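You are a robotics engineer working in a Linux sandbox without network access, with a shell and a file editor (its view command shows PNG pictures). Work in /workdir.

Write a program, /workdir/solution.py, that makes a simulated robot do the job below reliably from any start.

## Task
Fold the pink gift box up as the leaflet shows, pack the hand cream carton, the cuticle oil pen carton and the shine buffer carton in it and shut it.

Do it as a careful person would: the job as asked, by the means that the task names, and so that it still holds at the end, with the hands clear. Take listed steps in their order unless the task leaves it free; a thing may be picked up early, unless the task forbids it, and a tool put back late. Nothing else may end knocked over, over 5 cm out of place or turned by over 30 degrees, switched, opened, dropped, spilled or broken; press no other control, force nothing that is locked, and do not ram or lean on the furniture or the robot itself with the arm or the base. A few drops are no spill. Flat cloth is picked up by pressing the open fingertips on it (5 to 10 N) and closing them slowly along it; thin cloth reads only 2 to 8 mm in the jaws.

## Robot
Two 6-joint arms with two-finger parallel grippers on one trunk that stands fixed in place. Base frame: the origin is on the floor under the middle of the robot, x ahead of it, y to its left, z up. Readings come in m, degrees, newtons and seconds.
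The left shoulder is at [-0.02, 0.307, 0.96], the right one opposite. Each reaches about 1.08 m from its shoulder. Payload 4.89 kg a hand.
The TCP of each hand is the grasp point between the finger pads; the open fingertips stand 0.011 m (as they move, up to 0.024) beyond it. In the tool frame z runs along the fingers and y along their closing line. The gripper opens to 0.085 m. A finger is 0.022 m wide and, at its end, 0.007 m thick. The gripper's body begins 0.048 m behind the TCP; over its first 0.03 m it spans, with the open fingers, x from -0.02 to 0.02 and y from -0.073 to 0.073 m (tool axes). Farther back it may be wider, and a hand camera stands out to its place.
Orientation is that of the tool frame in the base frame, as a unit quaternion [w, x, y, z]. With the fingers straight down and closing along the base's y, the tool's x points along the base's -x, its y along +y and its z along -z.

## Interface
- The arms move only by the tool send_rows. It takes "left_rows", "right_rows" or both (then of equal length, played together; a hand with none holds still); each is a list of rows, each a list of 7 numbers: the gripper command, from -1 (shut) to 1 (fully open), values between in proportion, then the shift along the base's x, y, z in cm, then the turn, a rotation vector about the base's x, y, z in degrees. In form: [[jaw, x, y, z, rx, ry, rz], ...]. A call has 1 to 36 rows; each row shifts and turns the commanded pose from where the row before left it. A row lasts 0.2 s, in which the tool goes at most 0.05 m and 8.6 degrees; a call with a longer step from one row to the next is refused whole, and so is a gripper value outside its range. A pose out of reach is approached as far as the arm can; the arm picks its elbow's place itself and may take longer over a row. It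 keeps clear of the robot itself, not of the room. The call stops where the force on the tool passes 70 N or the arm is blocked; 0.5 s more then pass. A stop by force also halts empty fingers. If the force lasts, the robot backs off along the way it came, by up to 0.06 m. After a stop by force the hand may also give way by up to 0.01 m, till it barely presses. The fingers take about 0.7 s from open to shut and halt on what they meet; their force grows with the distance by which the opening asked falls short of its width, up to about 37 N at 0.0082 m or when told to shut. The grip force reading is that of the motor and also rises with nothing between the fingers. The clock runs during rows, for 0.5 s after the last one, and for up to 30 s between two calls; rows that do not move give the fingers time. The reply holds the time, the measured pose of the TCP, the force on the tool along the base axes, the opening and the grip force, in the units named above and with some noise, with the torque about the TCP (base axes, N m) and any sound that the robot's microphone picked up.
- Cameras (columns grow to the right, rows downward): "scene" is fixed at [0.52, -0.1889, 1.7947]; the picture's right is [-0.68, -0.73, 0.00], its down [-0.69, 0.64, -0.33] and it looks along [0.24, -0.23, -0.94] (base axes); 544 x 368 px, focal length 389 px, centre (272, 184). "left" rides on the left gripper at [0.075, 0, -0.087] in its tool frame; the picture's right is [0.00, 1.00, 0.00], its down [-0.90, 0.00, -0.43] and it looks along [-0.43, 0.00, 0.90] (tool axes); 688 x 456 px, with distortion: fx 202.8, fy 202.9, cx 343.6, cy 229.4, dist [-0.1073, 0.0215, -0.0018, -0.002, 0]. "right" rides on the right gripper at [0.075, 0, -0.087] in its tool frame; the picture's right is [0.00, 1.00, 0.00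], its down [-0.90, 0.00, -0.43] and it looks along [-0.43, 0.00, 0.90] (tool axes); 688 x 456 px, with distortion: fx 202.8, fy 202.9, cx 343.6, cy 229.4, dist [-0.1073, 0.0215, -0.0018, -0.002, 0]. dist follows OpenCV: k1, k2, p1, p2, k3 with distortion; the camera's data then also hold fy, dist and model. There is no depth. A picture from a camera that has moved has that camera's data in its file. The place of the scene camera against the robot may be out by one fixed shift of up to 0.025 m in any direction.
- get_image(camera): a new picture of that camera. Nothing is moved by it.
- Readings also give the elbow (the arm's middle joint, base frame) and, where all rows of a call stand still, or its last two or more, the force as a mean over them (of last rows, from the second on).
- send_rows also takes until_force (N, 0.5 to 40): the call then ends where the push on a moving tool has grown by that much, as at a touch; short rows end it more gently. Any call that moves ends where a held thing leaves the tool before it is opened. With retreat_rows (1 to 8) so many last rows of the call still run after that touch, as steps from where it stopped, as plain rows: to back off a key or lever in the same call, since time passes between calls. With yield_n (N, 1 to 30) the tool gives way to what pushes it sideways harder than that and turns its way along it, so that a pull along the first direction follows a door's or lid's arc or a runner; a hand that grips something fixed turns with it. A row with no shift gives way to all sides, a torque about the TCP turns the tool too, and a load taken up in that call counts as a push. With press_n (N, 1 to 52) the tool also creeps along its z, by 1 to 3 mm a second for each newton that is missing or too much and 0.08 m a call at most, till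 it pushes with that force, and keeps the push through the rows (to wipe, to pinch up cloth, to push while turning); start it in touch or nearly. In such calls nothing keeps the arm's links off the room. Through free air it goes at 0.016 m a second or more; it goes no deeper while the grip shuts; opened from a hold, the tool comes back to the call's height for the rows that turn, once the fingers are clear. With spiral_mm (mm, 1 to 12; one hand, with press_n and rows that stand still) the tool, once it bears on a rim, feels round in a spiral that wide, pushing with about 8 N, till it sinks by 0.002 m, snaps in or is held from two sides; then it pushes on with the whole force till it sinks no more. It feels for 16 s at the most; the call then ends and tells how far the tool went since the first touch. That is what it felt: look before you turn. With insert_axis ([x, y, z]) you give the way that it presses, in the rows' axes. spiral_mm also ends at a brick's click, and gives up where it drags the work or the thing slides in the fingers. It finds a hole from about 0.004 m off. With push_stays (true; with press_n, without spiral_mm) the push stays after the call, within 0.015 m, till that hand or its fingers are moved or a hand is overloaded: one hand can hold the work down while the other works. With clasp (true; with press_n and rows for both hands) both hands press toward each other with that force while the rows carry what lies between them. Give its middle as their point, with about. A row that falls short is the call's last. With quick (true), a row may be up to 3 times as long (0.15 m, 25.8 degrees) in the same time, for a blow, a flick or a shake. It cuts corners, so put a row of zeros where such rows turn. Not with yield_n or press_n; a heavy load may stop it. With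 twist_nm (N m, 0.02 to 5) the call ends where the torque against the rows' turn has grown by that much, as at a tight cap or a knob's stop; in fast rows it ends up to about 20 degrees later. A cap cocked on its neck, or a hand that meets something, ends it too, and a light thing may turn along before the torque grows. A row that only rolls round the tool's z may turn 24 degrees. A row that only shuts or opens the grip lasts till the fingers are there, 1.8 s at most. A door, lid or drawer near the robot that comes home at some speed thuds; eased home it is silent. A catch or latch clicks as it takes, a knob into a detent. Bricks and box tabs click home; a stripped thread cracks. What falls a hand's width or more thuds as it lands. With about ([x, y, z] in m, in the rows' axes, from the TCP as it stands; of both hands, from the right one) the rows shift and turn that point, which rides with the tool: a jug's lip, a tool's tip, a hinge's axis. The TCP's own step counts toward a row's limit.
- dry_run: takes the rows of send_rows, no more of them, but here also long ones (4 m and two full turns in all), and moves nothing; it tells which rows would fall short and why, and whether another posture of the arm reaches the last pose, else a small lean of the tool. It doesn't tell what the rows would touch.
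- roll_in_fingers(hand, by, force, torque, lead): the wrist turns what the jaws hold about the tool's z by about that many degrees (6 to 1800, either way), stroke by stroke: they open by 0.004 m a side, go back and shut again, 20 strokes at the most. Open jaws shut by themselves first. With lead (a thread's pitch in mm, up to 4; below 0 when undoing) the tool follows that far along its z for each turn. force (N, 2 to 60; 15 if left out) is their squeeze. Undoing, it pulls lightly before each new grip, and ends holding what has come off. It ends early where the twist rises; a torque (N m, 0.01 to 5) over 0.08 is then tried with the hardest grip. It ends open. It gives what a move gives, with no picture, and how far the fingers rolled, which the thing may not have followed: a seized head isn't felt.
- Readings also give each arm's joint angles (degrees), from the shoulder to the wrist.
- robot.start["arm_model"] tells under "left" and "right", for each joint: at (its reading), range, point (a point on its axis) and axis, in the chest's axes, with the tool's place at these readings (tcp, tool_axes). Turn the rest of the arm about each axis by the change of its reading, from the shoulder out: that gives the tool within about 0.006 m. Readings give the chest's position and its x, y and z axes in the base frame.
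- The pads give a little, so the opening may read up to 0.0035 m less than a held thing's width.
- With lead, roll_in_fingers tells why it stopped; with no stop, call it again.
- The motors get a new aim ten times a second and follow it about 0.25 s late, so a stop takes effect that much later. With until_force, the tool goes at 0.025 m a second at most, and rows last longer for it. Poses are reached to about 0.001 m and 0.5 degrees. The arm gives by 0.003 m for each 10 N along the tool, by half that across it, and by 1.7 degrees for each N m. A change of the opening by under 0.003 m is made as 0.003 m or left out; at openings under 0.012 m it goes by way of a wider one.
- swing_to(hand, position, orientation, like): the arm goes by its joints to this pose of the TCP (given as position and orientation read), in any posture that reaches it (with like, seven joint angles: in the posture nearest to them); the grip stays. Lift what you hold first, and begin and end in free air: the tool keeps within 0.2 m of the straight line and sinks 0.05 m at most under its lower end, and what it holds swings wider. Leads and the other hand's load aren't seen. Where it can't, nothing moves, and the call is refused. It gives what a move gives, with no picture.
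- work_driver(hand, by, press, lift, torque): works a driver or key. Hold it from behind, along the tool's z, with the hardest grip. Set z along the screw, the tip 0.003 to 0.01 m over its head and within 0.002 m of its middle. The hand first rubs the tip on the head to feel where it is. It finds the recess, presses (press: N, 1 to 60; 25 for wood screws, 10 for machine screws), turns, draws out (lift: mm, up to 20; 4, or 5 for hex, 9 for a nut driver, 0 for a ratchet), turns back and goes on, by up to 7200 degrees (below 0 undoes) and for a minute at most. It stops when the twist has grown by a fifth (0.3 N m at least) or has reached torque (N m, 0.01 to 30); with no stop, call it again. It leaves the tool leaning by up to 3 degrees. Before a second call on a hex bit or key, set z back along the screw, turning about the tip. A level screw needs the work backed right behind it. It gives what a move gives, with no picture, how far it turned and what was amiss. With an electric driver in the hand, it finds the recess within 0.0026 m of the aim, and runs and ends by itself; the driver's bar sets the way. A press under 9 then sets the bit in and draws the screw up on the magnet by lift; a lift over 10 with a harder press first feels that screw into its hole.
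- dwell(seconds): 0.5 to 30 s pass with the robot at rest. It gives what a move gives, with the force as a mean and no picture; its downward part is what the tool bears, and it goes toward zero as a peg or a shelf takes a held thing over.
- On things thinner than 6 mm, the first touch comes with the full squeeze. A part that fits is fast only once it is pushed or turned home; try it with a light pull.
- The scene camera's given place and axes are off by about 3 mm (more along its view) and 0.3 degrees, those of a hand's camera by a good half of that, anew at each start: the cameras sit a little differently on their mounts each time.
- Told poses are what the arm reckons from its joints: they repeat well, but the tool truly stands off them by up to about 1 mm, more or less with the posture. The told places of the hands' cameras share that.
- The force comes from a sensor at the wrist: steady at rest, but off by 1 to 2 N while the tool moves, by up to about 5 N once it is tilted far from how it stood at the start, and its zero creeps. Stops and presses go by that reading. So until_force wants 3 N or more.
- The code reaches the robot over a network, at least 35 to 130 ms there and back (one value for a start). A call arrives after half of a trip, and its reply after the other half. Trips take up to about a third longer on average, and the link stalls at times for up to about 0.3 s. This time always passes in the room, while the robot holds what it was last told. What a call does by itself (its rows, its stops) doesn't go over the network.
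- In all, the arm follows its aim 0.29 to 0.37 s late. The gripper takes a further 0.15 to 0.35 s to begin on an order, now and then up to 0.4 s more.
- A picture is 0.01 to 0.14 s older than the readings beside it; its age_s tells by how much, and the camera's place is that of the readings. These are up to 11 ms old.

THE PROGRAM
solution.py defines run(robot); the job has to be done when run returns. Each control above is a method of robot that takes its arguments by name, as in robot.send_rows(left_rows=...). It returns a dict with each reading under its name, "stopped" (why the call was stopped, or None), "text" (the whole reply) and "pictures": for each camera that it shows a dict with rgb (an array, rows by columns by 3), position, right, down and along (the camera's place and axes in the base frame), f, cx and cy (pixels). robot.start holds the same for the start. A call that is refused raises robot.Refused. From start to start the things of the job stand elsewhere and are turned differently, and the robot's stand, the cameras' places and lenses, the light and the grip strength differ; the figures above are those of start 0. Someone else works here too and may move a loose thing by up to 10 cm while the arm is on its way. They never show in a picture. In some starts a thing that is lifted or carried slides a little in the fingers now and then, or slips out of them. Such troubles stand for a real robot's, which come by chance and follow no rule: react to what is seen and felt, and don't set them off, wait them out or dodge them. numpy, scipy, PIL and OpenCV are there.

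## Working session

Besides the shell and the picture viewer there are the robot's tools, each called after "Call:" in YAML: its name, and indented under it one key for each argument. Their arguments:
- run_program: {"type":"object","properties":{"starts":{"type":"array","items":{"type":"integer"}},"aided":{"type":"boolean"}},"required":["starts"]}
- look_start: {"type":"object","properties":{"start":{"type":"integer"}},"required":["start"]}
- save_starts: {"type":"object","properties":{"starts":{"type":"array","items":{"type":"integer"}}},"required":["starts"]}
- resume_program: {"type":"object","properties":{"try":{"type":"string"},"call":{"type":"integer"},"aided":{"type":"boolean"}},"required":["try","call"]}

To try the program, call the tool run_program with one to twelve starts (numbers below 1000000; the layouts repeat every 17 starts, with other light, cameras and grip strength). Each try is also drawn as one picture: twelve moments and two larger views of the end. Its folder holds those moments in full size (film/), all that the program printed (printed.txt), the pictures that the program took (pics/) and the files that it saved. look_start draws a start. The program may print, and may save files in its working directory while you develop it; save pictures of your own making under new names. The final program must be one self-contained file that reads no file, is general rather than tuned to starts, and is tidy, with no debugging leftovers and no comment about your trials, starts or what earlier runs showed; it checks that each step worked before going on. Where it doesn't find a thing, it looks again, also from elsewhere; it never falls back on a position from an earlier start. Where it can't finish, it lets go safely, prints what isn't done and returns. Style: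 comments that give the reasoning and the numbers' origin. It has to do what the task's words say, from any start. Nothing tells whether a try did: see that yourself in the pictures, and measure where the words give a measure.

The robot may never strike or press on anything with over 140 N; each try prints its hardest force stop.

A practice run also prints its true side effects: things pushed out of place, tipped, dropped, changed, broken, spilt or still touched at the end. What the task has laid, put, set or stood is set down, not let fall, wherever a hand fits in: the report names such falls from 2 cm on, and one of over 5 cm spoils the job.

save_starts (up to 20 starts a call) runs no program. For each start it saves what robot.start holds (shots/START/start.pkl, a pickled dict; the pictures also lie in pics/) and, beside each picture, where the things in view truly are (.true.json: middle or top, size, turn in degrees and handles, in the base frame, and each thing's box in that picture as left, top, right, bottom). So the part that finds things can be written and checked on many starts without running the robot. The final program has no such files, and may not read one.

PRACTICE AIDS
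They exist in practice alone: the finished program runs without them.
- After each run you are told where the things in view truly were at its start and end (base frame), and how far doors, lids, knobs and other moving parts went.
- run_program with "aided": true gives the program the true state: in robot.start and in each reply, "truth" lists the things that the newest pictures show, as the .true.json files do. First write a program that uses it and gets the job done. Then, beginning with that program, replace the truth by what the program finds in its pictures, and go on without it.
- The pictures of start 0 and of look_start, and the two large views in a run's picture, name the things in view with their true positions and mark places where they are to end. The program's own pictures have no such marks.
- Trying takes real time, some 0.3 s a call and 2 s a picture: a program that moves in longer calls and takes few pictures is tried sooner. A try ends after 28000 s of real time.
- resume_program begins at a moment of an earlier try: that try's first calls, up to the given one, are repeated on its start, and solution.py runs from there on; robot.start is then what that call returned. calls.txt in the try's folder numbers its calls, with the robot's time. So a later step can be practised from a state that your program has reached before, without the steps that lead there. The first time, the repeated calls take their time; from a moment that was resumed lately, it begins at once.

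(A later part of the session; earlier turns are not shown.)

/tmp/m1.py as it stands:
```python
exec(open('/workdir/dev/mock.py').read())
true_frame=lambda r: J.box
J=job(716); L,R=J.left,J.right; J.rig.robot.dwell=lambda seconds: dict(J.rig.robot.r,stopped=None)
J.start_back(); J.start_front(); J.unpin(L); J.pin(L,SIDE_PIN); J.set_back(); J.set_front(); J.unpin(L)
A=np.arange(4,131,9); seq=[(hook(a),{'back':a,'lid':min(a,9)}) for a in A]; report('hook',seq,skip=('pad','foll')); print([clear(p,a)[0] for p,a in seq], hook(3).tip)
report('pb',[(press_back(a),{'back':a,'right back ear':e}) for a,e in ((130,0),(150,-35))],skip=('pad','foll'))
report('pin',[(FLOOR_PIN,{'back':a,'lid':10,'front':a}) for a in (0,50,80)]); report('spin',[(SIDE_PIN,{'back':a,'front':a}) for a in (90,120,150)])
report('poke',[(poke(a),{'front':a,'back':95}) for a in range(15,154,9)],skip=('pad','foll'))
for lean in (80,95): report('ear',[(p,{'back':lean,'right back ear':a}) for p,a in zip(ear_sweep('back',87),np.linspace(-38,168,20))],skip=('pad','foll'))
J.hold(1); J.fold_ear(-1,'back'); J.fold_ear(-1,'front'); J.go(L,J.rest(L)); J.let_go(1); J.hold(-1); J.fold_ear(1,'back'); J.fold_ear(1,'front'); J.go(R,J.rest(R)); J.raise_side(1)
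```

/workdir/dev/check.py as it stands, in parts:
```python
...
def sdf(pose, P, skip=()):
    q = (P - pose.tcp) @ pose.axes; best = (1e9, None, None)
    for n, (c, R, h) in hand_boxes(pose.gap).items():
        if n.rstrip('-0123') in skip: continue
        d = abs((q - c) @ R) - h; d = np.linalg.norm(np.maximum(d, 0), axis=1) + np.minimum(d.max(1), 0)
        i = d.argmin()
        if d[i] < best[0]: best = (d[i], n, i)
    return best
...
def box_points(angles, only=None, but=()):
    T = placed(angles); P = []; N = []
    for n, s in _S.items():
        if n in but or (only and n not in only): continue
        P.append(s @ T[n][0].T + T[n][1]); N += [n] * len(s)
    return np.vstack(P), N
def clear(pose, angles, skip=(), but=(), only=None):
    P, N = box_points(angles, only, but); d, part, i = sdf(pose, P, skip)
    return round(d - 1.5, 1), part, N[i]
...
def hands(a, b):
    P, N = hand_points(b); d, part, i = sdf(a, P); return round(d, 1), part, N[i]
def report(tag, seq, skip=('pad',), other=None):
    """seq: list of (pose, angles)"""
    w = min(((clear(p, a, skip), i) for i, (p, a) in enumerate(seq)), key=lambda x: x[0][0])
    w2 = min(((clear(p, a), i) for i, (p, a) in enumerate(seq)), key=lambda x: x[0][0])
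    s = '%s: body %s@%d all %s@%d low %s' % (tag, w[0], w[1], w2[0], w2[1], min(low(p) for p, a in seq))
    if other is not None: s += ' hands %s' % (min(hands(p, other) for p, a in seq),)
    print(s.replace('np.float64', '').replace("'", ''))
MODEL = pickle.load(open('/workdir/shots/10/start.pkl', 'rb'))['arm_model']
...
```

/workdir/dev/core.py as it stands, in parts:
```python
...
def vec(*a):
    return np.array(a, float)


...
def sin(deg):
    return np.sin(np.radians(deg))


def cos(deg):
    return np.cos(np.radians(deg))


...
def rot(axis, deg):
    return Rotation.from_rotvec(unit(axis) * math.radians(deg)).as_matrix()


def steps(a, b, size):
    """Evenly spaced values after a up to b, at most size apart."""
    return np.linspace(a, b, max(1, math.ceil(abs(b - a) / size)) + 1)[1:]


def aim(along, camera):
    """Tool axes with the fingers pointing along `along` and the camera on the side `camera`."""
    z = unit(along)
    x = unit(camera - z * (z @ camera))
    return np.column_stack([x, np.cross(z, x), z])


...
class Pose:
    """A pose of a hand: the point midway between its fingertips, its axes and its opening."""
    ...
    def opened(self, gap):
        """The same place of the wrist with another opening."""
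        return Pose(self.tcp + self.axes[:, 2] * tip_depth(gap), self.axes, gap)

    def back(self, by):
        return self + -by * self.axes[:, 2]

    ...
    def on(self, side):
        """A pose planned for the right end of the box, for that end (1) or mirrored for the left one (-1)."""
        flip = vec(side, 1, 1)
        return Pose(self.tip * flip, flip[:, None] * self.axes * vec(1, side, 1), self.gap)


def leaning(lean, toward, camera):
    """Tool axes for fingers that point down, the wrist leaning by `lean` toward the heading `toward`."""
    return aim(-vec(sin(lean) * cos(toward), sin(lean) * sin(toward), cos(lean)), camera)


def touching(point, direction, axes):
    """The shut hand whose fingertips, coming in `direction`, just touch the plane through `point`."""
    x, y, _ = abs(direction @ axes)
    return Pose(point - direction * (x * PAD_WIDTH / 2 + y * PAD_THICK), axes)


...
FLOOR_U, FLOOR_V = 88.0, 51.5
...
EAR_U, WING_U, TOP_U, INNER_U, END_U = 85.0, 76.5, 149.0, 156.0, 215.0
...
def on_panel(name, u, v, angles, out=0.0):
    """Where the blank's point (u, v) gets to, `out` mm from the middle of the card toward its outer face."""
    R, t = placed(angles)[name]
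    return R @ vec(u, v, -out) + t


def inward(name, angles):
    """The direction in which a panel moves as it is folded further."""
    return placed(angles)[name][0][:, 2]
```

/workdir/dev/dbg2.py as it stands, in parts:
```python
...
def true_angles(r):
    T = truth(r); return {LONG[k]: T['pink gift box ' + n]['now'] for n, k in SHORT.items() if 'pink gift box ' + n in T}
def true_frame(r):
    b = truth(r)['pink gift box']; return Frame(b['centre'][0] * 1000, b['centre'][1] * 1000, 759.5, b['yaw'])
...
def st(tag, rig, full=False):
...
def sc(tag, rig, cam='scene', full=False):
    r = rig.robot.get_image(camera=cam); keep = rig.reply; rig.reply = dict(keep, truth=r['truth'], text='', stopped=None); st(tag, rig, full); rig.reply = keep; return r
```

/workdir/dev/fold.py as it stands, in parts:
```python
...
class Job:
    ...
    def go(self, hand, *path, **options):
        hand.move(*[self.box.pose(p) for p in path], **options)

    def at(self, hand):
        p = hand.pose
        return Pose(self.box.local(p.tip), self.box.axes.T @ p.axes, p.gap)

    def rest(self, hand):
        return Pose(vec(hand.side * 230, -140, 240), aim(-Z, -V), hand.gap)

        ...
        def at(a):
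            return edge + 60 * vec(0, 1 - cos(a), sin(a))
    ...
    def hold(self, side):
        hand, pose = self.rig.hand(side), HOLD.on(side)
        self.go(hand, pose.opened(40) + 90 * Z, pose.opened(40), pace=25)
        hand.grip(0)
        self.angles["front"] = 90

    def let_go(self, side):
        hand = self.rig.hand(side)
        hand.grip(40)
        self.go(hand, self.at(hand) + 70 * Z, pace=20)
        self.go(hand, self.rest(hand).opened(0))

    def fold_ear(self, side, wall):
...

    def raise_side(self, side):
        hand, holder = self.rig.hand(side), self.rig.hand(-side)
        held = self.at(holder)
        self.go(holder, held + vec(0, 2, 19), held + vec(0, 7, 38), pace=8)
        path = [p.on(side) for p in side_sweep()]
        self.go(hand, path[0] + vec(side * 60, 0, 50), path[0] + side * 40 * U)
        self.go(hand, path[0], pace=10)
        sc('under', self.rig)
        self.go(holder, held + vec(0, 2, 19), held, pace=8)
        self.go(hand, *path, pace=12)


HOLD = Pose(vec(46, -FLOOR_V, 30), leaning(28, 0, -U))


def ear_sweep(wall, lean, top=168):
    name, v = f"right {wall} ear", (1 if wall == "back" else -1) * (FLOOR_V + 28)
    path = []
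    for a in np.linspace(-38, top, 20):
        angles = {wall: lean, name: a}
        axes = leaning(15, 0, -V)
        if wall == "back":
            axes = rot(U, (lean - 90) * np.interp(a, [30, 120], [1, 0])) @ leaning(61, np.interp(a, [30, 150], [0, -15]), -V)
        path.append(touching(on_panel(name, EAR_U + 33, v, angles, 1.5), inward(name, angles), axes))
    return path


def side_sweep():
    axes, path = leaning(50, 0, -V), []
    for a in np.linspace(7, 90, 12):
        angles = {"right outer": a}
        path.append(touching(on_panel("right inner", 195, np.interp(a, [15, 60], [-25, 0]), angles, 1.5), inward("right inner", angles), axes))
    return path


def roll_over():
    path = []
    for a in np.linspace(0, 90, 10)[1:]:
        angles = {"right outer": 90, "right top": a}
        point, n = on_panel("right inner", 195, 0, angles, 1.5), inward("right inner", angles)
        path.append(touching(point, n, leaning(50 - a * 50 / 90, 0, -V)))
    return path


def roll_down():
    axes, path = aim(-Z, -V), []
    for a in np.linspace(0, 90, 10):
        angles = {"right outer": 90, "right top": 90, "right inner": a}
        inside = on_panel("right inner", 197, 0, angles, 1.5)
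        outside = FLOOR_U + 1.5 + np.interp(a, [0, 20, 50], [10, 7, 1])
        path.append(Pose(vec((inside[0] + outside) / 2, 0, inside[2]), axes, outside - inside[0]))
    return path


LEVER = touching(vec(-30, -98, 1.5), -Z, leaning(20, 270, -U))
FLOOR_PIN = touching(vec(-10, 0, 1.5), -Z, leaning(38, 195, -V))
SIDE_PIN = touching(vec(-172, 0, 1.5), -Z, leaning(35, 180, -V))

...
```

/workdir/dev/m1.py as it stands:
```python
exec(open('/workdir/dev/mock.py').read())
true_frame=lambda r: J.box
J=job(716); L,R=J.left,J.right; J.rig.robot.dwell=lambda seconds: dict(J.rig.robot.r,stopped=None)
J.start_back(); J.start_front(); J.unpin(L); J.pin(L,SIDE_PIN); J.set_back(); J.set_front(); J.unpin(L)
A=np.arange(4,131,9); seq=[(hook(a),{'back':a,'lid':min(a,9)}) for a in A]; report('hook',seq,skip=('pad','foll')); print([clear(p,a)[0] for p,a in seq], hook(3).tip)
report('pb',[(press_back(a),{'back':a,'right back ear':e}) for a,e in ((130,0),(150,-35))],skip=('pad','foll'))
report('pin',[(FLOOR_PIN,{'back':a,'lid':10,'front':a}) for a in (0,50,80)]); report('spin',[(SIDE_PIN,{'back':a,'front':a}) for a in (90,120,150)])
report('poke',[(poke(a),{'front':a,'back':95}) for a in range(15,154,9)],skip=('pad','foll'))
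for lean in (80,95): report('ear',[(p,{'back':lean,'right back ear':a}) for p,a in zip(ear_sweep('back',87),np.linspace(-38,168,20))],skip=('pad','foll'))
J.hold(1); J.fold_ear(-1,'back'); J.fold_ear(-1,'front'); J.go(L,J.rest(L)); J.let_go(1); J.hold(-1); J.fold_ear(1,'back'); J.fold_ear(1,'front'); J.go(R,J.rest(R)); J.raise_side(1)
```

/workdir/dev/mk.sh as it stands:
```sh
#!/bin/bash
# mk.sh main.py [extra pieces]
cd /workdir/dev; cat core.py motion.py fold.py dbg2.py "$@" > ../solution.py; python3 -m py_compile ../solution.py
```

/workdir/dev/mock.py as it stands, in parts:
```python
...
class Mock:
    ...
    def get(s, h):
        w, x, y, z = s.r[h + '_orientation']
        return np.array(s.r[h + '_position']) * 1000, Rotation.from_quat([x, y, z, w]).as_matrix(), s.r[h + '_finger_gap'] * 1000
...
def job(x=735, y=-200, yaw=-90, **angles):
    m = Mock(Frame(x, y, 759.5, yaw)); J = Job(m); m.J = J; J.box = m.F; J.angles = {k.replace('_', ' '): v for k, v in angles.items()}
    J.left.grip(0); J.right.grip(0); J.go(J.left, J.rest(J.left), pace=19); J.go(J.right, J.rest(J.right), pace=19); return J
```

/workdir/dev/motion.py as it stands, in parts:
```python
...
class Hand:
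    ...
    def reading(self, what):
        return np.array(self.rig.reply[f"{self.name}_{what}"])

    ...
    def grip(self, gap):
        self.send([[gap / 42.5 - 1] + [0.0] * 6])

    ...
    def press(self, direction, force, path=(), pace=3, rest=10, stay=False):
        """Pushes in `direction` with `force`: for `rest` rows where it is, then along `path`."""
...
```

Call:
resume_program:
  try: "027_start10"
  call: 124
  aided: true

```text
start 10: the program ran to its end; ended at 329 s after 36 calls; force stops 0; side effects: gift right inner is still touched; gift right side is still touched; picture: runs/028_start10/film.png
truly, at the start (base frame, m): pink gift box middle [0.734, -0.215, 0.759], turned -91.0 degrees; hand cream carton middle [0.786, 0.14, 0.767], turned 76.0 degrees; pink gift box inside top [0.738, -0.215, 0.761], turned -91.0 degrees; cuticle oil pen carton middle [0.742, -0.612, 0.766], turned 35.0 degrees; shine buffer carton middle [0.876, -0.611, 0.766], turned -82.0 degrees; pink gift box left front ear middle [0.655, -0.107, 0.759], turned to -0.0 degrees (shut 90.0, open 0.0); pink gift box left inner wall middle [0.737, -0.029, 0.759], turned to -0.0 degrees (shut 90.0, open 0.0); pink gift box left wall top middle [0.737, -0.062, 0.759], turned to -0.0 degrees (shut 90.0, open 0.0); pink gift box left outer wall middle [0.736, -0.096, 0.759], turned to 0.0 degrees (shut 90.0, open 0.0); pink gift box front wall middle [0.653, -0.214, 0.759], turned to 0.0 degrees (shut 90.0, open 0.0); pink gift box left back ear middle [0.816, -0.109, 0.759], turned to 0.0 degrees (shut 90.0, open 0.0); pink gift box right inner wall middle [0.732, -0.401, 0.759], turned to -0.0 degrees (shut 90.0, open 0.0); pink gift box right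 front ear middle [0.652, -0.322, 0.759], turned to -0.0 degrees (shut 90.0, open 0.0); pink gift box right wall top middle [0.732, -0.368, 0.759], turned to -0.0 degrees (shut 90.0, open 0.0); pink gift box right outer wall middle [0.733, -0.334, 0.759], turned to 0.0 degrees (shut 90.0, open 0.0); pink gift box back wall middle [0.817, -0.216, 0.759], turned to -0.0 degrees (shut 90.0, open 0.0)
truly, at the end (base frame, m): pink gift box middle [0.722, -0.224, 0.759], turned -82.0 degrees; hand cream carton middle [0.787, 0.14, 0.767], turned 76.0 degrees; pink gift box inside top [0.726, -0.224, 0.761], turned -82.0 degrees; cuticle oil pen carton middle [0.742, -0.612, 0.766], turned 35.0 degrees; shine buffer carton middle [0.876, -0.611, 0.766], turned -82.0 degrees; pink gift box right inner wall middle [0.732, -0.297, 0.796], turned to 103.6 degrees (shut 90.0, open 0.0); pink gift box right outer wall middle [0.734, -0.312, 0.79], turned to 88.7 degrees (shut 90.0, open 0.0); pink gift box right back ear middle [0.764, -0.304, 0.79], turned to 89.3 degrees (shut 90.0, open 0.0); pink gift box right front ear middle [0.705, -0.312, 0.789], turned to 89.4 degrees (shut 90.0, open 0.0); pink gift box right wall top middle [0.734, -0.31, 0.822], turned to 58.3 degrees (shut 90.0, open 0.0); pink gift box left back ear middle [0.74, -0.132, 0.79], turned to 79.6 degrees (shut 90.0, open 0.0); pink gift box left lid wing middle [0.766, -0.118, 0.87], turned to 1.4 degrees (shut 90.0, open 0.0); pink gift box back wall middle [0.775, -0.217, 0.79], turned to 86.8 degrees (shut 90.0, open 0.0); pink gift box lid middle [0.78, -0.216, 0.87], turned to -1.3 degrees (shut 90.0, open 0.0); pink gift box front wall middle [0.671, -0.231, 0.79], turned to 89.4 degrees (shut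 90.0, open 0.0); pink gift box right lid wing middle [0.794, -0.314, 0.87], turned to 0.0 degrees (shut 90.0, open 0.0)
truly, parts that move: pink gift box left front ear turns from 90 (shut) to 0 (open) degrees: -0 at the start, -11.1 to 167.1 on the way, 87 at the end; pink gift box left inner wall turns from 90 (shut) to 0 (open) degrees: -0 at the start, -0 to 1.2 on the way, 1 at the end; pink gift box left wall top turns from 90 (shut) to 0 (open) degrees: -0 at the start, -0.3 to 0.9 on the way, 0.8 at the end; pink gift box left outer wall turns from 90 (shut) to 0 (open) degrees: 0 at the start, -1.5 to 0.3 on the way, 0.3 at the end; pink gift box front wall turns from 90 (shut) to 0 (open) degrees: 0 at the start, 0 to 141.8 on the way, 89.4 at the end; pink gift box left back ear turns from 90 (shut) to 0 (open) degrees: 0 at the start, -25.9 to 154 on the way, 79.6 at the end; pink gift box right inner wall turns from 90 (shut) to 0 (open) degrees: -0 at the start, -0 to 121.3 on the way, 103.6 at the end; pink gift box right front ear turns from 90 (shut) to 0 (open) degrees: -0 at the start, -11.1 to 164.2 on the way, 89.4 at the end
start L1,-4,-3 R-2,1,5 730,-216,760/-86 t0 F=90 B=76 lfe=87 rfe=90 lbe=80 rbe=90 ro=90 rt=58 ri=121 
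press 8 L2,-5,-3 R-3,3,8 730,-215,760/-86 t0 
  z 22.0 gap 9.2 L2,-5,-3 R-3,3,8  
press 16 L2,-5,-3 R-5,3,16 B=78 
  z 21.9 gap 9.2 L2,-5,-3 R-5,3,16  
press 30 L2,-5,-4 R-5,3,26  
  z 17.1 gap 9.2 L2,-5,-4 R-5,3,26  
press 45 L3,-5,-4 R-4,3,41 B=79 rt=60 ri=120 
  z 0.6 gap 9.2 L3,-5,-4 R-4,3,41  
t: 298.8
left_position: [0.6747, -0.1625, 0.8099]
left_orientation: [0.163, 0.709, -0.663, 0.177]
left_force: [2.8, -5.4, -4.4]
left_mean force: [2.48, -5.29, -3.74]
left_moment: [0.31, -0.1, 0.16]
left_finger_gap: 0.0027
left_grasp_force: 30.8
left_joint angles: [27.7, 52.5, 0.0, 72.1, 140.1, 66.7, 124.8]
left_elbow: [0.3551, 0.2568, 1.2192]
right_position: [0.7386, -0.2999, 0.7842]
right_orientation: [0.007, -0.034, 0.999, -0.001]
right_force: [-4.2, 3.1, 41.0]
right_mean force: [-2.93, 2.09, 33.51]
right_still pressing with: 45
right_moment: [0.18, 0.27, 0.01]
right_finger_gap: 0.0092
right_grasp_force: 25.5
right_joint angles: [-1.2, 40.8, 0.0, 90.2, 131.8, 90.0, -5.1]
right_elbow: [0.3379, -0.4189, 1.2819]
right joints allow a turn about the tool's z of: [180.0, -170.0]
chest position: [-0.0008, 0.0002, 0.96]
chest axes: [[1.0, 0.0, 0.0009], [0.0, 1.0, -0.0004], [-0.0009, 0.0004, 1.0]]
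open L0,-2,-1 R0,1,2 729,-215,760/-86 t0 rt=57 ri=118 
  z 1.1 gap 16.3 L0,-2,-1 R0,1,2  
shut L-1,-1,-1 R-0,-1,2 rt=59 ri=121 
  z 1.2 gap 9.2 L-1,-1,-1 R-0,-1,2  
L free L-0,-1,-0 R-0,0,-1 rt=60 ri=119 
  z 1.1 gap 9.2 L-0,-1,-0 R-0,0,-1  
back 80 L0,-2,-2 R-1,0,1 729,-214,760/-86 t1 LID=2 lw=1 
  z 1.0 gap 9.2 L0,-2,-2 R-1,0,1  
back 86 L3,-1,-1 R-3,-1,2 726,-215,761/-85 t1 LID=5 
  z 1.3 gap 9.5 L3,-1,-1 R-3,-1,2  
back 92 L5,1,-2 R-6,-1,4 724,-215,761/-84 t1 B=80 LID=3 rt=62 ri=118 
  z 1.6 gap 9.5 L5,1,-2 R-6,-1,4  
back 98 L6,2,-1 R-6,-2,4 724,-216,762/-83 t1 B=86 LID=-1 rt=63 ri=117 
  z 1.7 gap 10.0 L6,2,-1 R-6,-2,4  
open L-0,-2,-1 R0,0,-0 722,-219,759/-82 t0 rt=61 ri=114 
  z 1.6 gap 15.1 L-0,-2,-1 R0,0,-0  
shut L2,-3,-1 R-1,1,-1 722,-216,760/-83 t0 rt=62 ri=117 
  z 1.8 gap 9.5 L2,-3,-1 R-1,1,-1  
press L3,-4,-1 R-10,2,31 722,-216,759/-83 t0 B=88 LID=-4 rt=68 ri=112 
  z 1.1 gap 10.0 L3,-4,-1 R-10,2,31  
released L-1,-2,-1 R0,1,-1 722,-224,759/-82 t0 B=87 LID=-1 ro=89 rt=58 ri=104 
  z 1.5 gap 30.4 L-1,-2,-1 R0,1,-1
```

```bash
cd /workdir && cat > /tmp/c.py <<'E'
exec(open('/workdir/dev/check.py').read()); exec(open('/workdir/dev/fold.py').read())
A={'front':90,'back':80,'right outer':90,'right top':60,'right inner':120,'right front ear':90,'right back ear':90,'left front ear':87,'left back ear':80}
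Rr=Pose(vec(84.5,0,22),aim(-Z,-V),13)
for v in (-30,-36):
  for lean,tw,cam in ((40,200,-V),(35,220,-U),(40,230,-U),(45,215,-V),(45,250,-U),(35,240,-U)):
    p=touching(vec(84.5,v,65),-Z,leaning(lean,tw,cam)); print(v,lean,tw,cam,clear(p,A,skip=('pad',)),hands(p,Rr),hands(Rr,p))
E
python3 /tmp/c.py | sed 's/np.float64//g'
```

```text
-30 40 200 [-0. -1. -0.] ((6.4), 'foll1', 'right inner') ((-5.1), 'coup-1', 'arm') ((-6.6), 'arm', 'coup-1')
-30 35 220 [-1. -0. -0.] ((5.7), 'foll-1', 'right inner') ((-4.7), 'link-1', 'cam') ((-11.7), 'base1', 'coup1')
-30 40 230 [-1. -0. -0.] ((4.4), 'foll-1', 'right inner') ((-5.4), 'coup1', 'base1') ((-7.1), 'base1', 'coup1')
-30 45 215 [-0. -1. -0.] ((5.7), 'foll1', 'right top') ((-6.0), 'coup-1', 'cam') ((-9.8), 'cam', 'coup-1')
-30 45 250 [-1. -0. -0.] ((1.7), 'foll-1', 'right inner') ((-13.2), 'palm', 'cam') ((-16.6), 'cam', 'link1')
-30 35 240 [-1. -0. -0.] ((3.7), 'foll-1', 'right inner') ((-10.9), 'palm', 'cam') ((-13.6), 'cam', 'link-1')
-36 40 200 [-0. -1. -0.] ((6.4), 'foll1', 'right inner') ((-5.5), 'coup-1', 'arm') ((-5.3), 'arm', 'coup-1')
-36 35 220 [-1. -0. -0.] ((5.7), 'foll-1', 'right inner') ((-4.7), 'coup1', 'base2') ((-10.8), 'base1', 'coup1')
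-36 40 230 [-1. -0. -0.] ((4.4), 'foll-1', 'right inner') ((-5.0), 'coup1', 'base0') ((-5.1), 'cam', 'link1')
-36 45 215 [-0. -1. -0.] ((5.7), 'foll1', 'right top') ((-5.8), 'coup-1', 'arm') ((-11.4), 'cam', 'coup-1')
-36 45 250 [-1. -0. -0.] ((1.7), 'foll-1', 'right inner') ((-13.1), 'palm', 'cam') ((-13.5), 'cam', 'link1')
-36 35 240 [-1. -0. -0.] ((3.7), 'foll-1', 'right inner') ((-10.1), 'palm', 'cam') ((-12.3), 'cam', 'link1')
```

```bash
cd /workdir && cat > /tmp/c.py <<'E'
exec(open('/workdir/dev/check.py').read()); exec(open('/workdir/dev/fold.py').read())
A={'front':90,'back':82,'right outer':90,'right top':60,'right inner':120,'right front ear':90,'right back ear':90,'left front ear':87,'left back ear':80}
P,N=box_points(A); P=P[::3]
out=[]
for rv,rl in ((0,0),(15,0),(0,20),(-10,30)):
  Rr=Pose(vec(84.5,rv,24),leaning(rl,270,-V),13); best=[]
  for v in (-32,20,30):
   for lean in (25,40,52):
    for tw in (160,180,200,240,270,300,340,20):
     for cn,cam in (('-V',-V),('Z',Z),('-U',-U),('U',U)):
      p=touching(vec(84.5,v,65),-Z,leaning(lean,tw,cam)); h=hands(Rr,p)[0]
      if h<8: continue
      best.append((min(h,sdf(p,P,('pad','foll'))[0].round(1)),v,lean,tw,cn))
  print(rv,rl,clear(Rr,A,skip=('pad','foll')),sorted(best)[::-1][:9])
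E
python3 /tmp/c.py | sed 's/np.float64//g'
```

```text
0 0 ((5.3), 'link1', 'right top') []
15 0 ((-2.7), 'block', 'right wing') []
0 20 ((4.0), 'link-1', 'right top') [((3.2), 30, 40, 20, '-V'), ((-0.2), 30, 52, 20, '-V'), ((-5.3), 30, 52, 20, 'U'), ((-5.3), 30, 52, 20, '-U'), ((-5.5), 30, 52, 20, 'Z'), ((-5.7), 30, 40, 20, 'Z'), ((-5.7), 20, 52, 20, 'Z'), ((-16.8), 30, 52, 160, 'U'), ((-16.8), 30, 52, 160, '-U')]
-10 30 ((-3.1), 'link1', 'front') [((13.0), 20, 40, 20, '-V'), ((9.2), 20, 52, 20, '-V'), ((8.9), 30, 25, 20, '-V'), ((3.2), 30, 40, 20, '-V'), ((-0.2), 30, 52, 20, '-V'), ((-3.8), 20, 40, 180, '-V'), ((-4.6), 30, 40, 20, 'U'), ((-4.6), 30, 40, 20, '-U'), ((-5.2), 20, 40, 20, 'Z')]
```

```bash
cd /workdir && cat > /tmp/c.py <<'E'
exec(open('/workdir/dev/check.py').read()); exec(open('/workdir/dev/fold.py').read())
A={'front':90,'back':82,'right outer':90,'right top':90,'right inner':90,'right front ear':90,'right back ear':90,'left front ear':87,'left back ear':80}
for v in (20,28,34):
  for l in (33,36,40):
    Rr=Pose(vec(84.5,v,3.5+11*sin(l)),leaning(l,270,-V),13)
    print(v,l,clear(Rr,A,but=('right top','right inner','right outer','floor')),clear(Rr,A,only=('right top',)),hands(Rr,HOLD.on(-1)))
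E
python3 /tmp/c.py | sed 's/np.float64//g'
cat > dev/x7.py <<'E'

def run(robot):
    J = Job(robot); g = J.rig; L, R = J.left, J.right
    L.gap = R.gap = 0
    J.box = true_frame(sc('start', g, 'right', full=True))
    def S(tag):
        st(tag, g); sc('  z %.1f gap %.1f' % (J.at(R).tip[2], R.reading('finger_gap') * 1000), g, 'right')
    R.grip(14); u = J.at(R).tip[0]; S('loose')
    J.go(R, Pose(vec(u, 31, 24), leaning(36, 270, -V), 14), pace=4); S('tilted')
    for f in (6, 12, 20, 30, 40):
        R.press(-Z, f, rest=16, stay=True); S('press %d' % f)
    R.grip(0); S('shut')
    R.press(-Z, 45, rest=12, stay=True); S('press')
    J.go(R, J.at(R) + 3 * Z); R.grip(24); S('released'); J.go(R, J.at(R) + 70 * Z, pace=10); S('away')
E
dev/mk.sh x7.py
```

```text
20 33 ((3.3), 'palm', 'right front ear') ((-0.4), 'palm', 'right top') ((51.5), 'wrist3', 'cam')
20 36 ((0.8), 'palm', 'right front ear') ((-1.9), 'palm', 'right top') ((51.4), 'wrist3', 'cam')
20 40 ((-1.9), 'palm', 'right front ear') ((-4.8), 'palm', 'right top') ((54.0), 'wrist3', 'cam')
28 33 ((4.5), 'pad-1', 'right back ear') ((-0.4), 'palm', 'right top') ((51.4), 'wrist2', 'cam')
28 36 ((1.3), 'palm', 'right front ear') ((-2.0), 'palm', 'right top') ((50.5), 'wrist3', 'cam')
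28 40 ((-1.6), 'palm', 'right front ear') ((-4.7), 'palm', 'right top') ((51.4), 'wrist3', 'cam')
34 33 ((4.5), 'pad-1', 'right back ear') ((-0.4), 'palm', 'right top') ((51.0), 'wrist2', 'cam')
34 36 ((4.3), 'palm', 'right front ear') ((-2.0), 'palm', 'right top') ((50.7), 'wrist3', 'cam')
34 40 ((-0.2), 'palm', 'right front ear') ((-4.7), 'palm', 'right top') ((50.2), 'wrist3', 'cam')
```

Call:
resume_program:
  try: "027_start10"
  call: 124
  aided: true

```text
start 10: the program ran to its end; ended at 323 s after 24 calls; force stops 0; side effects: gift front is still touched; picture: runs/029_start10/film.png
truly, at the start (base frame, m): pink gift box middle [0.734, -0.215, 0.759], turned -91.0 degrees; hand cream carton middle [0.786, 0.14, 0.767], turned 76.0 degrees; pink gift box inside top [0.738, -0.215, 0.761], turned -91.0 degrees; cuticle oil pen carton middle [0.742, -0.612, 0.766], turned 35.0 degrees; shine buffer carton middle [0.876, -0.611, 0.766], turned -82.0 degrees; pink gift box left front ear middle [0.655, -0.107, 0.759], turned to -0.0 degrees (shut 90.0, open 0.0); pink gift box left inner wall middle [0.737, -0.029, 0.759], turned to -0.0 degrees (shut 90.0, open 0.0); pink gift box left wall top middle [0.737, -0.062, 0.759], turned to -0.0 degrees (shut 90.0, open 0.0); pink gift box left outer wall middle [0.736, -0.096, 0.759], turned to 0.0 degrees (shut 90.0, open 0.0); pink gift box front wall middle [0.653, -0.214, 0.759], turned to 0.0 degrees (shut 90.0, open 0.0); pink gift box left back ear middle [0.816, -0.109, 0.759], turned to 0.0 degrees (shut 90.0, open 0.0); pink gift box right inner wall middle [0.732, -0.401, 0.759], turned to -0.0 degrees (shut 90.0, open 0.0); pink gift box right front ear middle [0.652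, -0.322, 0.759], turned to -0.0 degrees (shut 90.0, open 0.0); pink gift box right wall top middle [0.732, -0.368, 0.759], turned to -0.0 degrees (shut 90.0, open 0.0); pink gift box right outer wall middle [0.733, -0.334, 0.759], turned to 0.0 degrees (shut 90.0, open 0.0); pink gift box back wall middle [0.817, -0.216, 0.759], turned to -0.0 degrees (shut 90.0, open 0.0)
truly, at the end (base frame, m): pink gift box middle [0.729, -0.215, 0.76], turned -86.0 degrees; hand cream carton middle [0.787, 0.14, 0.767], turned 76.0 degrees; pink gift box inside top [0.733, -0.214, 0.762], turned -86.0 degrees; cuticle oil pen carton middle [0.742, -0.612, 0.766], turned 35.0 degrees; shine buffer carton middle [0.876, -0.611, 0.766], turned -82.0 degrees; pink gift box right wall top middle [0.734, -0.3, 0.821], turned to 82.0 degrees (shut 90.0, open 0.0); pink gift box left front ear middle [0.694, -0.131, 0.79], turned to 87.0 degrees (shut 90.0, open 0.0); pink gift box right lid wing middle [0.79, -0.311, 0.87], turned to 0.0 degrees (shut 90.0, open 0.0); pink gift box right inner wall middle [0.734, -0.296, 0.792], turned to 97.3 degrees (shut 90.0, open 0.0); pink gift box right back ear middle [0.764, -0.298, 0.789], turned to 89.4 degrees (shut 90.0, open 0.0); pink gift box right outer wall middle [0.735, -0.303, 0.79], turned to 89.6 degrees (shut 90.0, open 0.0); pink gift box front wall middle [0.677, -0.218, 0.791], turned to 89.9 degrees (shut 90.0, open 0.0); pink gift box right front ear middle [0.705, -0.302, 0.789], turned to 89.4 degrees (shut 90.0, open 0.0); pink gift box left back ear middle [0.753, -0.124, 0.79], turned to 79.7 degrees (shut 90.0, open 0.0); pink gift box left outer wall middle [0.721, -0.096, 0.761], turned to 0.3 degrees (shut 90.0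, open 0.0); pink gift box lid middle [0.783, -0.212, 0.871], turned to -0.0 degrees (shut 90.0, open 0.0)
truly, parts that move: pink gift box left front ear turns from 90 (shut) to 0 (open) degrees: -0 at the start, -0 to 87 on the way, 87 at the end; pink gift box left inner wall turns from 90 (shut) to 0 (open) degrees: -0 at the start, -0 to -0 on the way, -0 at the end; pink gift box left wall top turns from 90 (shut) to 0 (open) degrees: -0 at the start, -0 to -0 on the way, -0 at the end; pink gift box left outer wall turns from 90 (shut) to 0 (open) degrees: 0 at the start, 0 to 0.3 on the way, 0.3 at the end; pink gift box front wall turns from 90 (shut) to 0 (open) degrees: 0 at the start, 0 to 89.9 on the way, 89.9 at the end; pink gift box left back ear turns from 90 (shut) to 0 (open) degrees: 0 at the start, 0 to 79.7 on the way, 79.7 at the end; pink gift box right inner wall turns from 90 (shut) to 0 (open) degrees: -0 at the start, -0 to 122.5 on the way, 97.3 at the end; pink gift box right front ear turns from 90 (shut) to 0 (open) degrees: -0 at the start, -0 to 89.8 on the way, 89.4 at the end
start L1,-4,-3 R-2,1,5 730,-216,760/-86 t0 F=90 B=76 lfe=87 rfe=90 lbe=80 rbe=90 ro=90 rt=58 ri=121 
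loose L0,-5,-1 R-1,5,3 729,-216,760/-86 t0 rt=50 
  z 22.4 gap 14.8 L0,-5,-1 R-1,5,3  
tilted L2,-6,0 R-3,4,0 730,-217,761/-86 t1 F=88 ri=122 
  z 20.6 gap 14.8 L2,-6,0 R-3,4,0  
press 6 L1,-6,-1 R-2,4,5 729,-217,760/-87 t1 B=78 rt=52 
  z 14.2 gap 14.5 L1,-6,-1 R-2,4,5  
press 12 L2,-7,-3 R-5,5,11 729,-216,760/-86 t0 F=90 rt=57 ri=118 
  z 12.6 gap 14.5 L2,-7,-3 R-5,5,11  
press 20 L2,-7,-3 R-5,2,19 B=80 rt=63 ri=112 
  z 11.7 gap 14.5 L2,-7,-3 R-5,2,19  
press 30 L2,-7,-3 R-6,4,29 rt=70 ri=106 
  z 10.2 gap 14.5 L2,-7,-3 R-6,4,29  
press 40 L3,-8,-4 R-6,4,40 B=81 
  z 9.7 gap 14.5 L3,-8,-4 R-6,4,40  
shut L-0,-7,-3 R-3,1,38 ri=109 
  z 9.8 gap 10.4 L-0,-7,-3 R-3,1,38  
press L1,-6,-4 R-7,3,52 729,-215,760/-86 t0 rt=80 ri=101 
  z 9.2 gap 10.0 L1,-6,-4 R-7,3,52  
released L-0,-1,-1 R-1,-2,1 729,-214,760/-86 t0 B=88 ri=99 
  z 9.7 gap 24.5 L-0,-1,-1 R-1,-2,1  
away L-1,-1,-0 R-1,-1,-2 729,-215,760/-86 t0 rt=82 ri=97 
  z 59.9 gap 24.5 L-1,-1,-0 R-1,-1,-2
```

View /tmp/a.png

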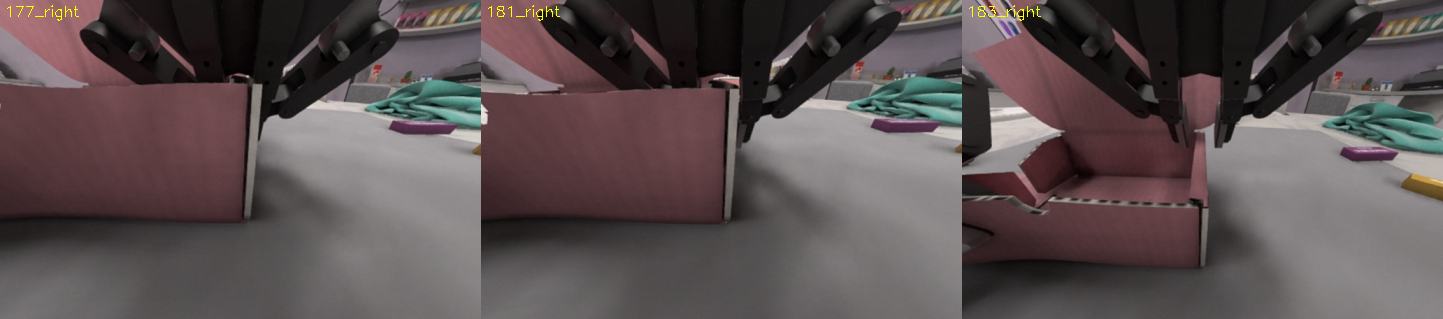

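```bash
cd /workdir && python3 - <<'E'
s=open('dev/fold.py').read()
a=s.index("    def raise_side"); b=s.index("HOLD =")
s=s[:a]+'''    def right_back(self, side):
        hand = self.rig.hand(side)
        path = [nudge_back(a).on(side) for a in np.r_[62, steps(62, 102, 6)]]
        self.go(hand, self.rest(hand) + 240 * V, path[0].back(60), path[0])
        self.go(hand, *path, pace=10)
        sc('nudged', self.rig)
        self.go(hand, *path[:1:-1], pace=6)
        self.angles["back"] = 86
        self.go(hand, self.at(hand).back(60), self.rest(hand) + 240 * V, self.rest(hand))

    def raise_side(self, side):
        hand, holder = self.rig.hand(side), self.rig.hand(-side)
        start = max(7, self.angles.get(f"{hand.name} outer", 0) - 15)
        path = [side_sweep(a).on(side) for a in np.r_[start, steps(start, 90, 7)]]
        held = self.at(holder)
        if start == 7:
            self.go(holder, held + vec(0, 2, 19), held + vec(0, 7, 38), pace=8)
        self.go(hand, path[0] + vec(side * 60, 0, 50), path[0] + side * 40 * U)
        self.go(hand, path[0], pace=10)
        if start == 7:
            sc('under', self.rig)
            self.go(holder, held + vec(0, 2, 19), held, pace=8)
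        self.go(hand, *path, pace=12)

    def leave_side(self, side):
        hand = self.rig.hand(side)
        self.go(hand, *[side_sweep(a).on(side) for a in steps(90, 35, 7)], pace=10)
        self.angles[f"{hand.name} outer"] = 46
        self.go(hand, self.at(hand) + side * 50 * U, self.rest(hand))

    def roll_side(self, side):
        hand = self.rig.hand(side)
        self.go(hand, *[p.on(side) for p in roll_over()], pace=10)
        sc('over', self.rig, hand.name)
        path = [p.on(side) for p in roll_down()]
        self.go(hand, path[0], pace=3)
        self.go(hand, *path, pace=4)
        sc('down', self.rig, hand.name)
        hand.grip(0)
        sc('shut', self.rig, hand.name)
        for f in (25, 35, 45, 52):
            hand.press(-Z, f, rest=12, stay=True)
            sc('press %d z %.1f' % (f, self.at(hand).tip[2]), self.rig, hand.name)
        self.go(hand, self.at(hand) + 3 * Z)
        hand.grip(24)
        sc('open', self.rig, hand.name)
        hand.press(-Z, 45, rest=14, stay=True)
        sc('again', self.rig, hand.name)
        self.go(hand, self.at(hand) + 70 * Z, pace=10)
        self.angles.update({f"{hand.name} {part}": 90 for part in ("outer", "top", "inner")})
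        sc('off', self.rig, hand.name)
        self.go(hand, self.rest(hand).opened(0))


'''+s[b:]
a=s.index("def side_sweep"); b=s.index("def roll_over")
s=s[:a]+'''def nudge_back(a):
    angles = {"back": a}
    return touching(on_panel("right wing", 116, 165, angles, 1.5), inward("back", angles), leaning(35, 0, Z))


def side_sweep(a):
    angles = {"right outer": a}
    point = on_panel("right inner", 195, np.interp(a, [15, 60], [-25, 0]), angles, 1.5)
    return touching(point, inward("right inner", angles), leaning(50, 0, -V))


'''+s[b:]
a=s.index("def roll_down"); b=s.index("LEVER =")
s=s[:a]+'''def roll_down():
    path = []
    for a in np.linspace(0, 90, 10):
        angles = {"right outer": 90, "right top": 90, "right inner": a}
        inside = on_panel("right inner", 197, 0, angles, 1.5)
        outside = FLOOR_U + 1.5 + np.interp(a, [0, 20, 50], [10, 7, 1])
        tilt = np.interp(a, [20, 80], [0, 36])
        tip = vec((inside[0] + outside) / 2, tilt * 31 / 36, inside[2] + 11 * sin(tilt) * (90 - a) / 45)
        path.append(Pose(tip, leaning(tilt, 270, -V), max(outside - inside[0], 12.5)))
    return path


'''+s[b:]
s=s.replace("(1 if wall == \"back\" else -1) * (FLOOR_V + 28)","FLOOR_V + 22 if wall == \"back\" else -FLOOR_V - 28").replace("EAR_U + 33, v","EAR_U + 36, v")
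open('dev/fold.py','w').write(s)
s=open('dev/dbg2.py').read()
s+='''
class Spy:
    """prints reply lines that are not plain readings"""
    def __init__(s, r): s.r = r; s.start = r.start; s.Refused = r.Refused
    def __getattr__(s, n):
        def call(**k):
            out = getattr(s.r, n)(**k)
            if n != 'get_image':
                for l in out.get('text', '').split('\\n'):
                    if l and not l.startswith(('t:', 'left_', 'right_', 'chest', 'left joints', 'right joints', 'stopped in row')): print('  >>', l[:160])
            return out
        return call
'''
open('dev/dbg2.py','w').write(s)
open('dev/x6.py','w').write('''
def run(robot):
    robot = Spy(robot); J = Job(robot); g = J.rig; L, R = J.left, J.right
    L.gap = R.gap = 0
    def look(tag):
        r = sc(tag, g, full=True); J.box = true_frame(r); J.angles.update(true_angles(r))
    J.angles = dict(front=86, back=86); look('walls')
    J.hold(1); J.box = true_frame(sc('held', g))
    J.fold_ear(-1, 'back'); J.fold_ear(-1, 'front'); J.go(L, J.rest(L))
    J.let_go(1); look('free')
    J.hold(-1)
    J.fold_ear(1, 'back'); J.fold_ear(1, 'front'); J.go(R, J.rest(R)); sc('ears', g, full=True)
    J.raise_side(1); J.leave_side(1); J.let_go(-1); look('right up')
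    J.hold(1); J.right_back(-1); sc('righted', g); J.raise_side(-1); sc('raised', g); J.roll_side(-1); J.let_go(1); look('left done')
    J.hold(-1); J.raise_side(1); J.roll_side(1); J.let_go(-1); look('body')
''')
open('dev/m1.py','w').write('''exec(open('/workdir/dev/mock.py').read())
true_frame=lambda r: J.box
J=job(729,front=86,back=80); L,R=J.left,J.right
J.hold(1); J.fold_ear(-1,'back'); J.fold_ear(-1,'front'); J.go(L,J.rest(L)); J.let_go(1); J.hold(-1); J.fold_ear(1,'back'); J.fold_ear(1,'front'); J.go(R,J.rest(R))
J.raise_side(1); J.leave_side(1); J.let_go(-1); J.angles['back']=74
J.hold(1); J.right_back(-1); J.raise_side(-1); J.roll_side(-1); J.let_go(1); J.hold(-1); J.raise_side(1); J.roll_side(1); J.let_go(-1)
report('nudge',[(nudge_back(a),{'back':a}) for a in (62,75,90,102)],skip=('pad','foll'))
report('down',[(p,{'back':88,'front':90,'right outer':90,'right top':70,'right inner':a+20}) for p,a in zip(roll_down(),np.linspace(0,90,10))],skip=('pad','foll'))
''')
E
python3 dev/m1.py; dev/mk.sh x6.py; grep -n get_image runs/027_start10/calls.txt | sed -n '9,22p' | tr '\n' ' '
```

```text
L fold_ear:109 [low, 2.7, coup1]
L fold_ear:110 [low, 2.7, coup1]
L hold:95 [box, 2.2, link-1, left front ear]
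R fold_ear:109 [low, 2.7, coup-1]
R fold_ear:110 [low, 2.7, coup-1]
R hold:95 [box, 2.2, link1, right front ear]
L right_back:119 [elbow, 2]
L right_back:124 [elbow, 6]
L roll_side:148 [hands, 14.2, palm2, cam]
L roll_side:151 [hands, 16.0, palm2, cam]
L roll_side:152 [hands, 19.2, coup-1, cam]
L roll_side:159 [box, -4.8, pad1, left back ear]
L hold:95 [box, -2.2, link-1, left inner]
R roll_side:148 [hands, 14.2, palm2, cam]
R roll_side:151 [hands, 16.0, palm2, cam]
R roll_side:152 [hands, 19.2, coup1, cam]
R roll_side:159 [box, -4.8, pad-1, right back ear]
L let_go:102 [box, 2.7, link-1, left top]
nudge: body ((9.7), knuck-1, right wing)@1 all ((-4.8), pad-1, right wing)@0 low ((119.4), knuck1)
down: body ((-0.8), block, lid)@2 all ((-2.4), pad1, right inner)@0 low ((43.7), knuck1)
40:40 91.6 s get_image 44:44 96.7 s get_image 52:52 135.0 s get_image 57:57 148.3 s get_image 61:61 170.9 s get_image 68:68 184.1 s get_image 71:71 189.8 s get_image 74:74 198.8 s get_image 79:79 211.6 s get_image 86:86 224.2 s get_image 91:91 238.7 s get_image 96:96 251.7 s get_image 100:100 258.1 s get_image 104:104 264.3 s get_image 
```

```bash
cd /workdir && python3 - <<'E'
s=open('dev/fold.py').read()
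s=s.replace("HOLD = Pose(vec(46, -FLOOR_V, 30), leaning(28, 0, -U))","HOLD = Pose(vec(37, -FLOOR_V, 41), leaning(34, 0, -U))")
a=s.index("def ear_sweep"); b=s.index("def nudge_back")
s=s[:a]+'''def ear_sweep(wall, lean, top=168):
    name, path = f"right {wall} ear", []
    for a in np.linspace(-38, top, 20):
        angles = {wall: lean, name: a}
        axes, v = leaning(15, 0, -V), -FLOOR_V - 28
        if wall == "back":
            axes = leaning(np.interp(a, [50, 120], [61, 40]), np.interp(a, [30, 130], [0, -35]), -V)
            axes, v = rot(U, (lean - 90) * np.interp(a, [30, 120], [1, 0])) @ axes, FLOOR_V + np.interp(a, [50, 120], [28, 16])
        path.append(touching(on_panel(name, EAR_U + 36, v, angles, 1.5), inward(name, angles), axes))
    return path


'''+s[b:]
s=s.replace("path.append(touching(point, n, leaning(50 - a * 50 / 90, 0, -V)))","path.append(touching(point, n, rot(U, a * 12 / 90) @ leaning(50 - a * 50 / 90, 0, -V)))")
s=s.replace("tilt = np.interp(a, [20, 80], [0, 36])","tilt = np.interp(a, [0, 80], [12, 36])").replace("tilt * 31 / 36, inside[2] + 11 * sin(tilt) * (90 - a) / 45)","(tilt - 12) * 31 / 24, inside[2] + 11 * sin(tilt) * cos(a))")
s=s.replace("self.rest(hand) + 240 * V","self.rest(hand) + vec(side * 30, 170, -40)")
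open('dev/fold.py','w').write(s)
E
cat >> dev/m1.py <<'E'
for lean in (76,90): report('ear',[(p,{'back':lean,'right back ear':a}) for p,a in zip(ear_sweep('back',86),np.linspace(-38,168,20))],skip=('pad','foll'))
print([clear(p,{'back':86,'right back ear':a})[0] for p,a in zip(ear_sweep('back',86),np.linspace(-38,168,20))])
E
python3 dev/m1.py | sed 's/np.float64//g'; dev/mk.sh x6.py
```

```text
L roll_side:148 [hands, 14.1, palm2, cam]
L roll_side:151 [hands, 17.0, palm2, cam]
L roll_side:152 [hands, 19.6, drv-1, cam]
L roll_side:159 [box, -4.8, pad1, left back ear]
L hold:95 [box, 4.5, link-1, left top]
R roll_side:148 [hands, 14.1, palm2, cam]
R roll_side:151 [hands, 17.0, palm2, cam]
R roll_side:152 [hands, 19.6, drv1, cam]
R roll_side:159 [box, -4.8, pad-1, right back ear]
nudge: body ((9.7), knuck-1, right wing)@1 all ((-4.8), pad-1, right wing)@0 low ((119.4), knuck1)
down: body ((2.2), link-1, right top)@7 all ((-2.0), pad1, right inner)@0 low ((43.7), knuck1)
ear: body ((10.7), coup1, right wing)@0 all ((-5.1), pad1, right back ear)@0 low ((13.6), coup-1)
ear: body ((2.6), block, right wing)@19 all ((-4.7), pad1, right back ear)@0 low ((13.6), coup-1)
[(-4.7), (-4.7), (-3.1), (-0.8), (0.2), (0.2), (0.8), (0.3), (1.0), (0.4), (0.7), (0.5), (0.1), (0.1), (0.9), (0.7), (0.4), (0.7), (0.4), (0.2)]
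```

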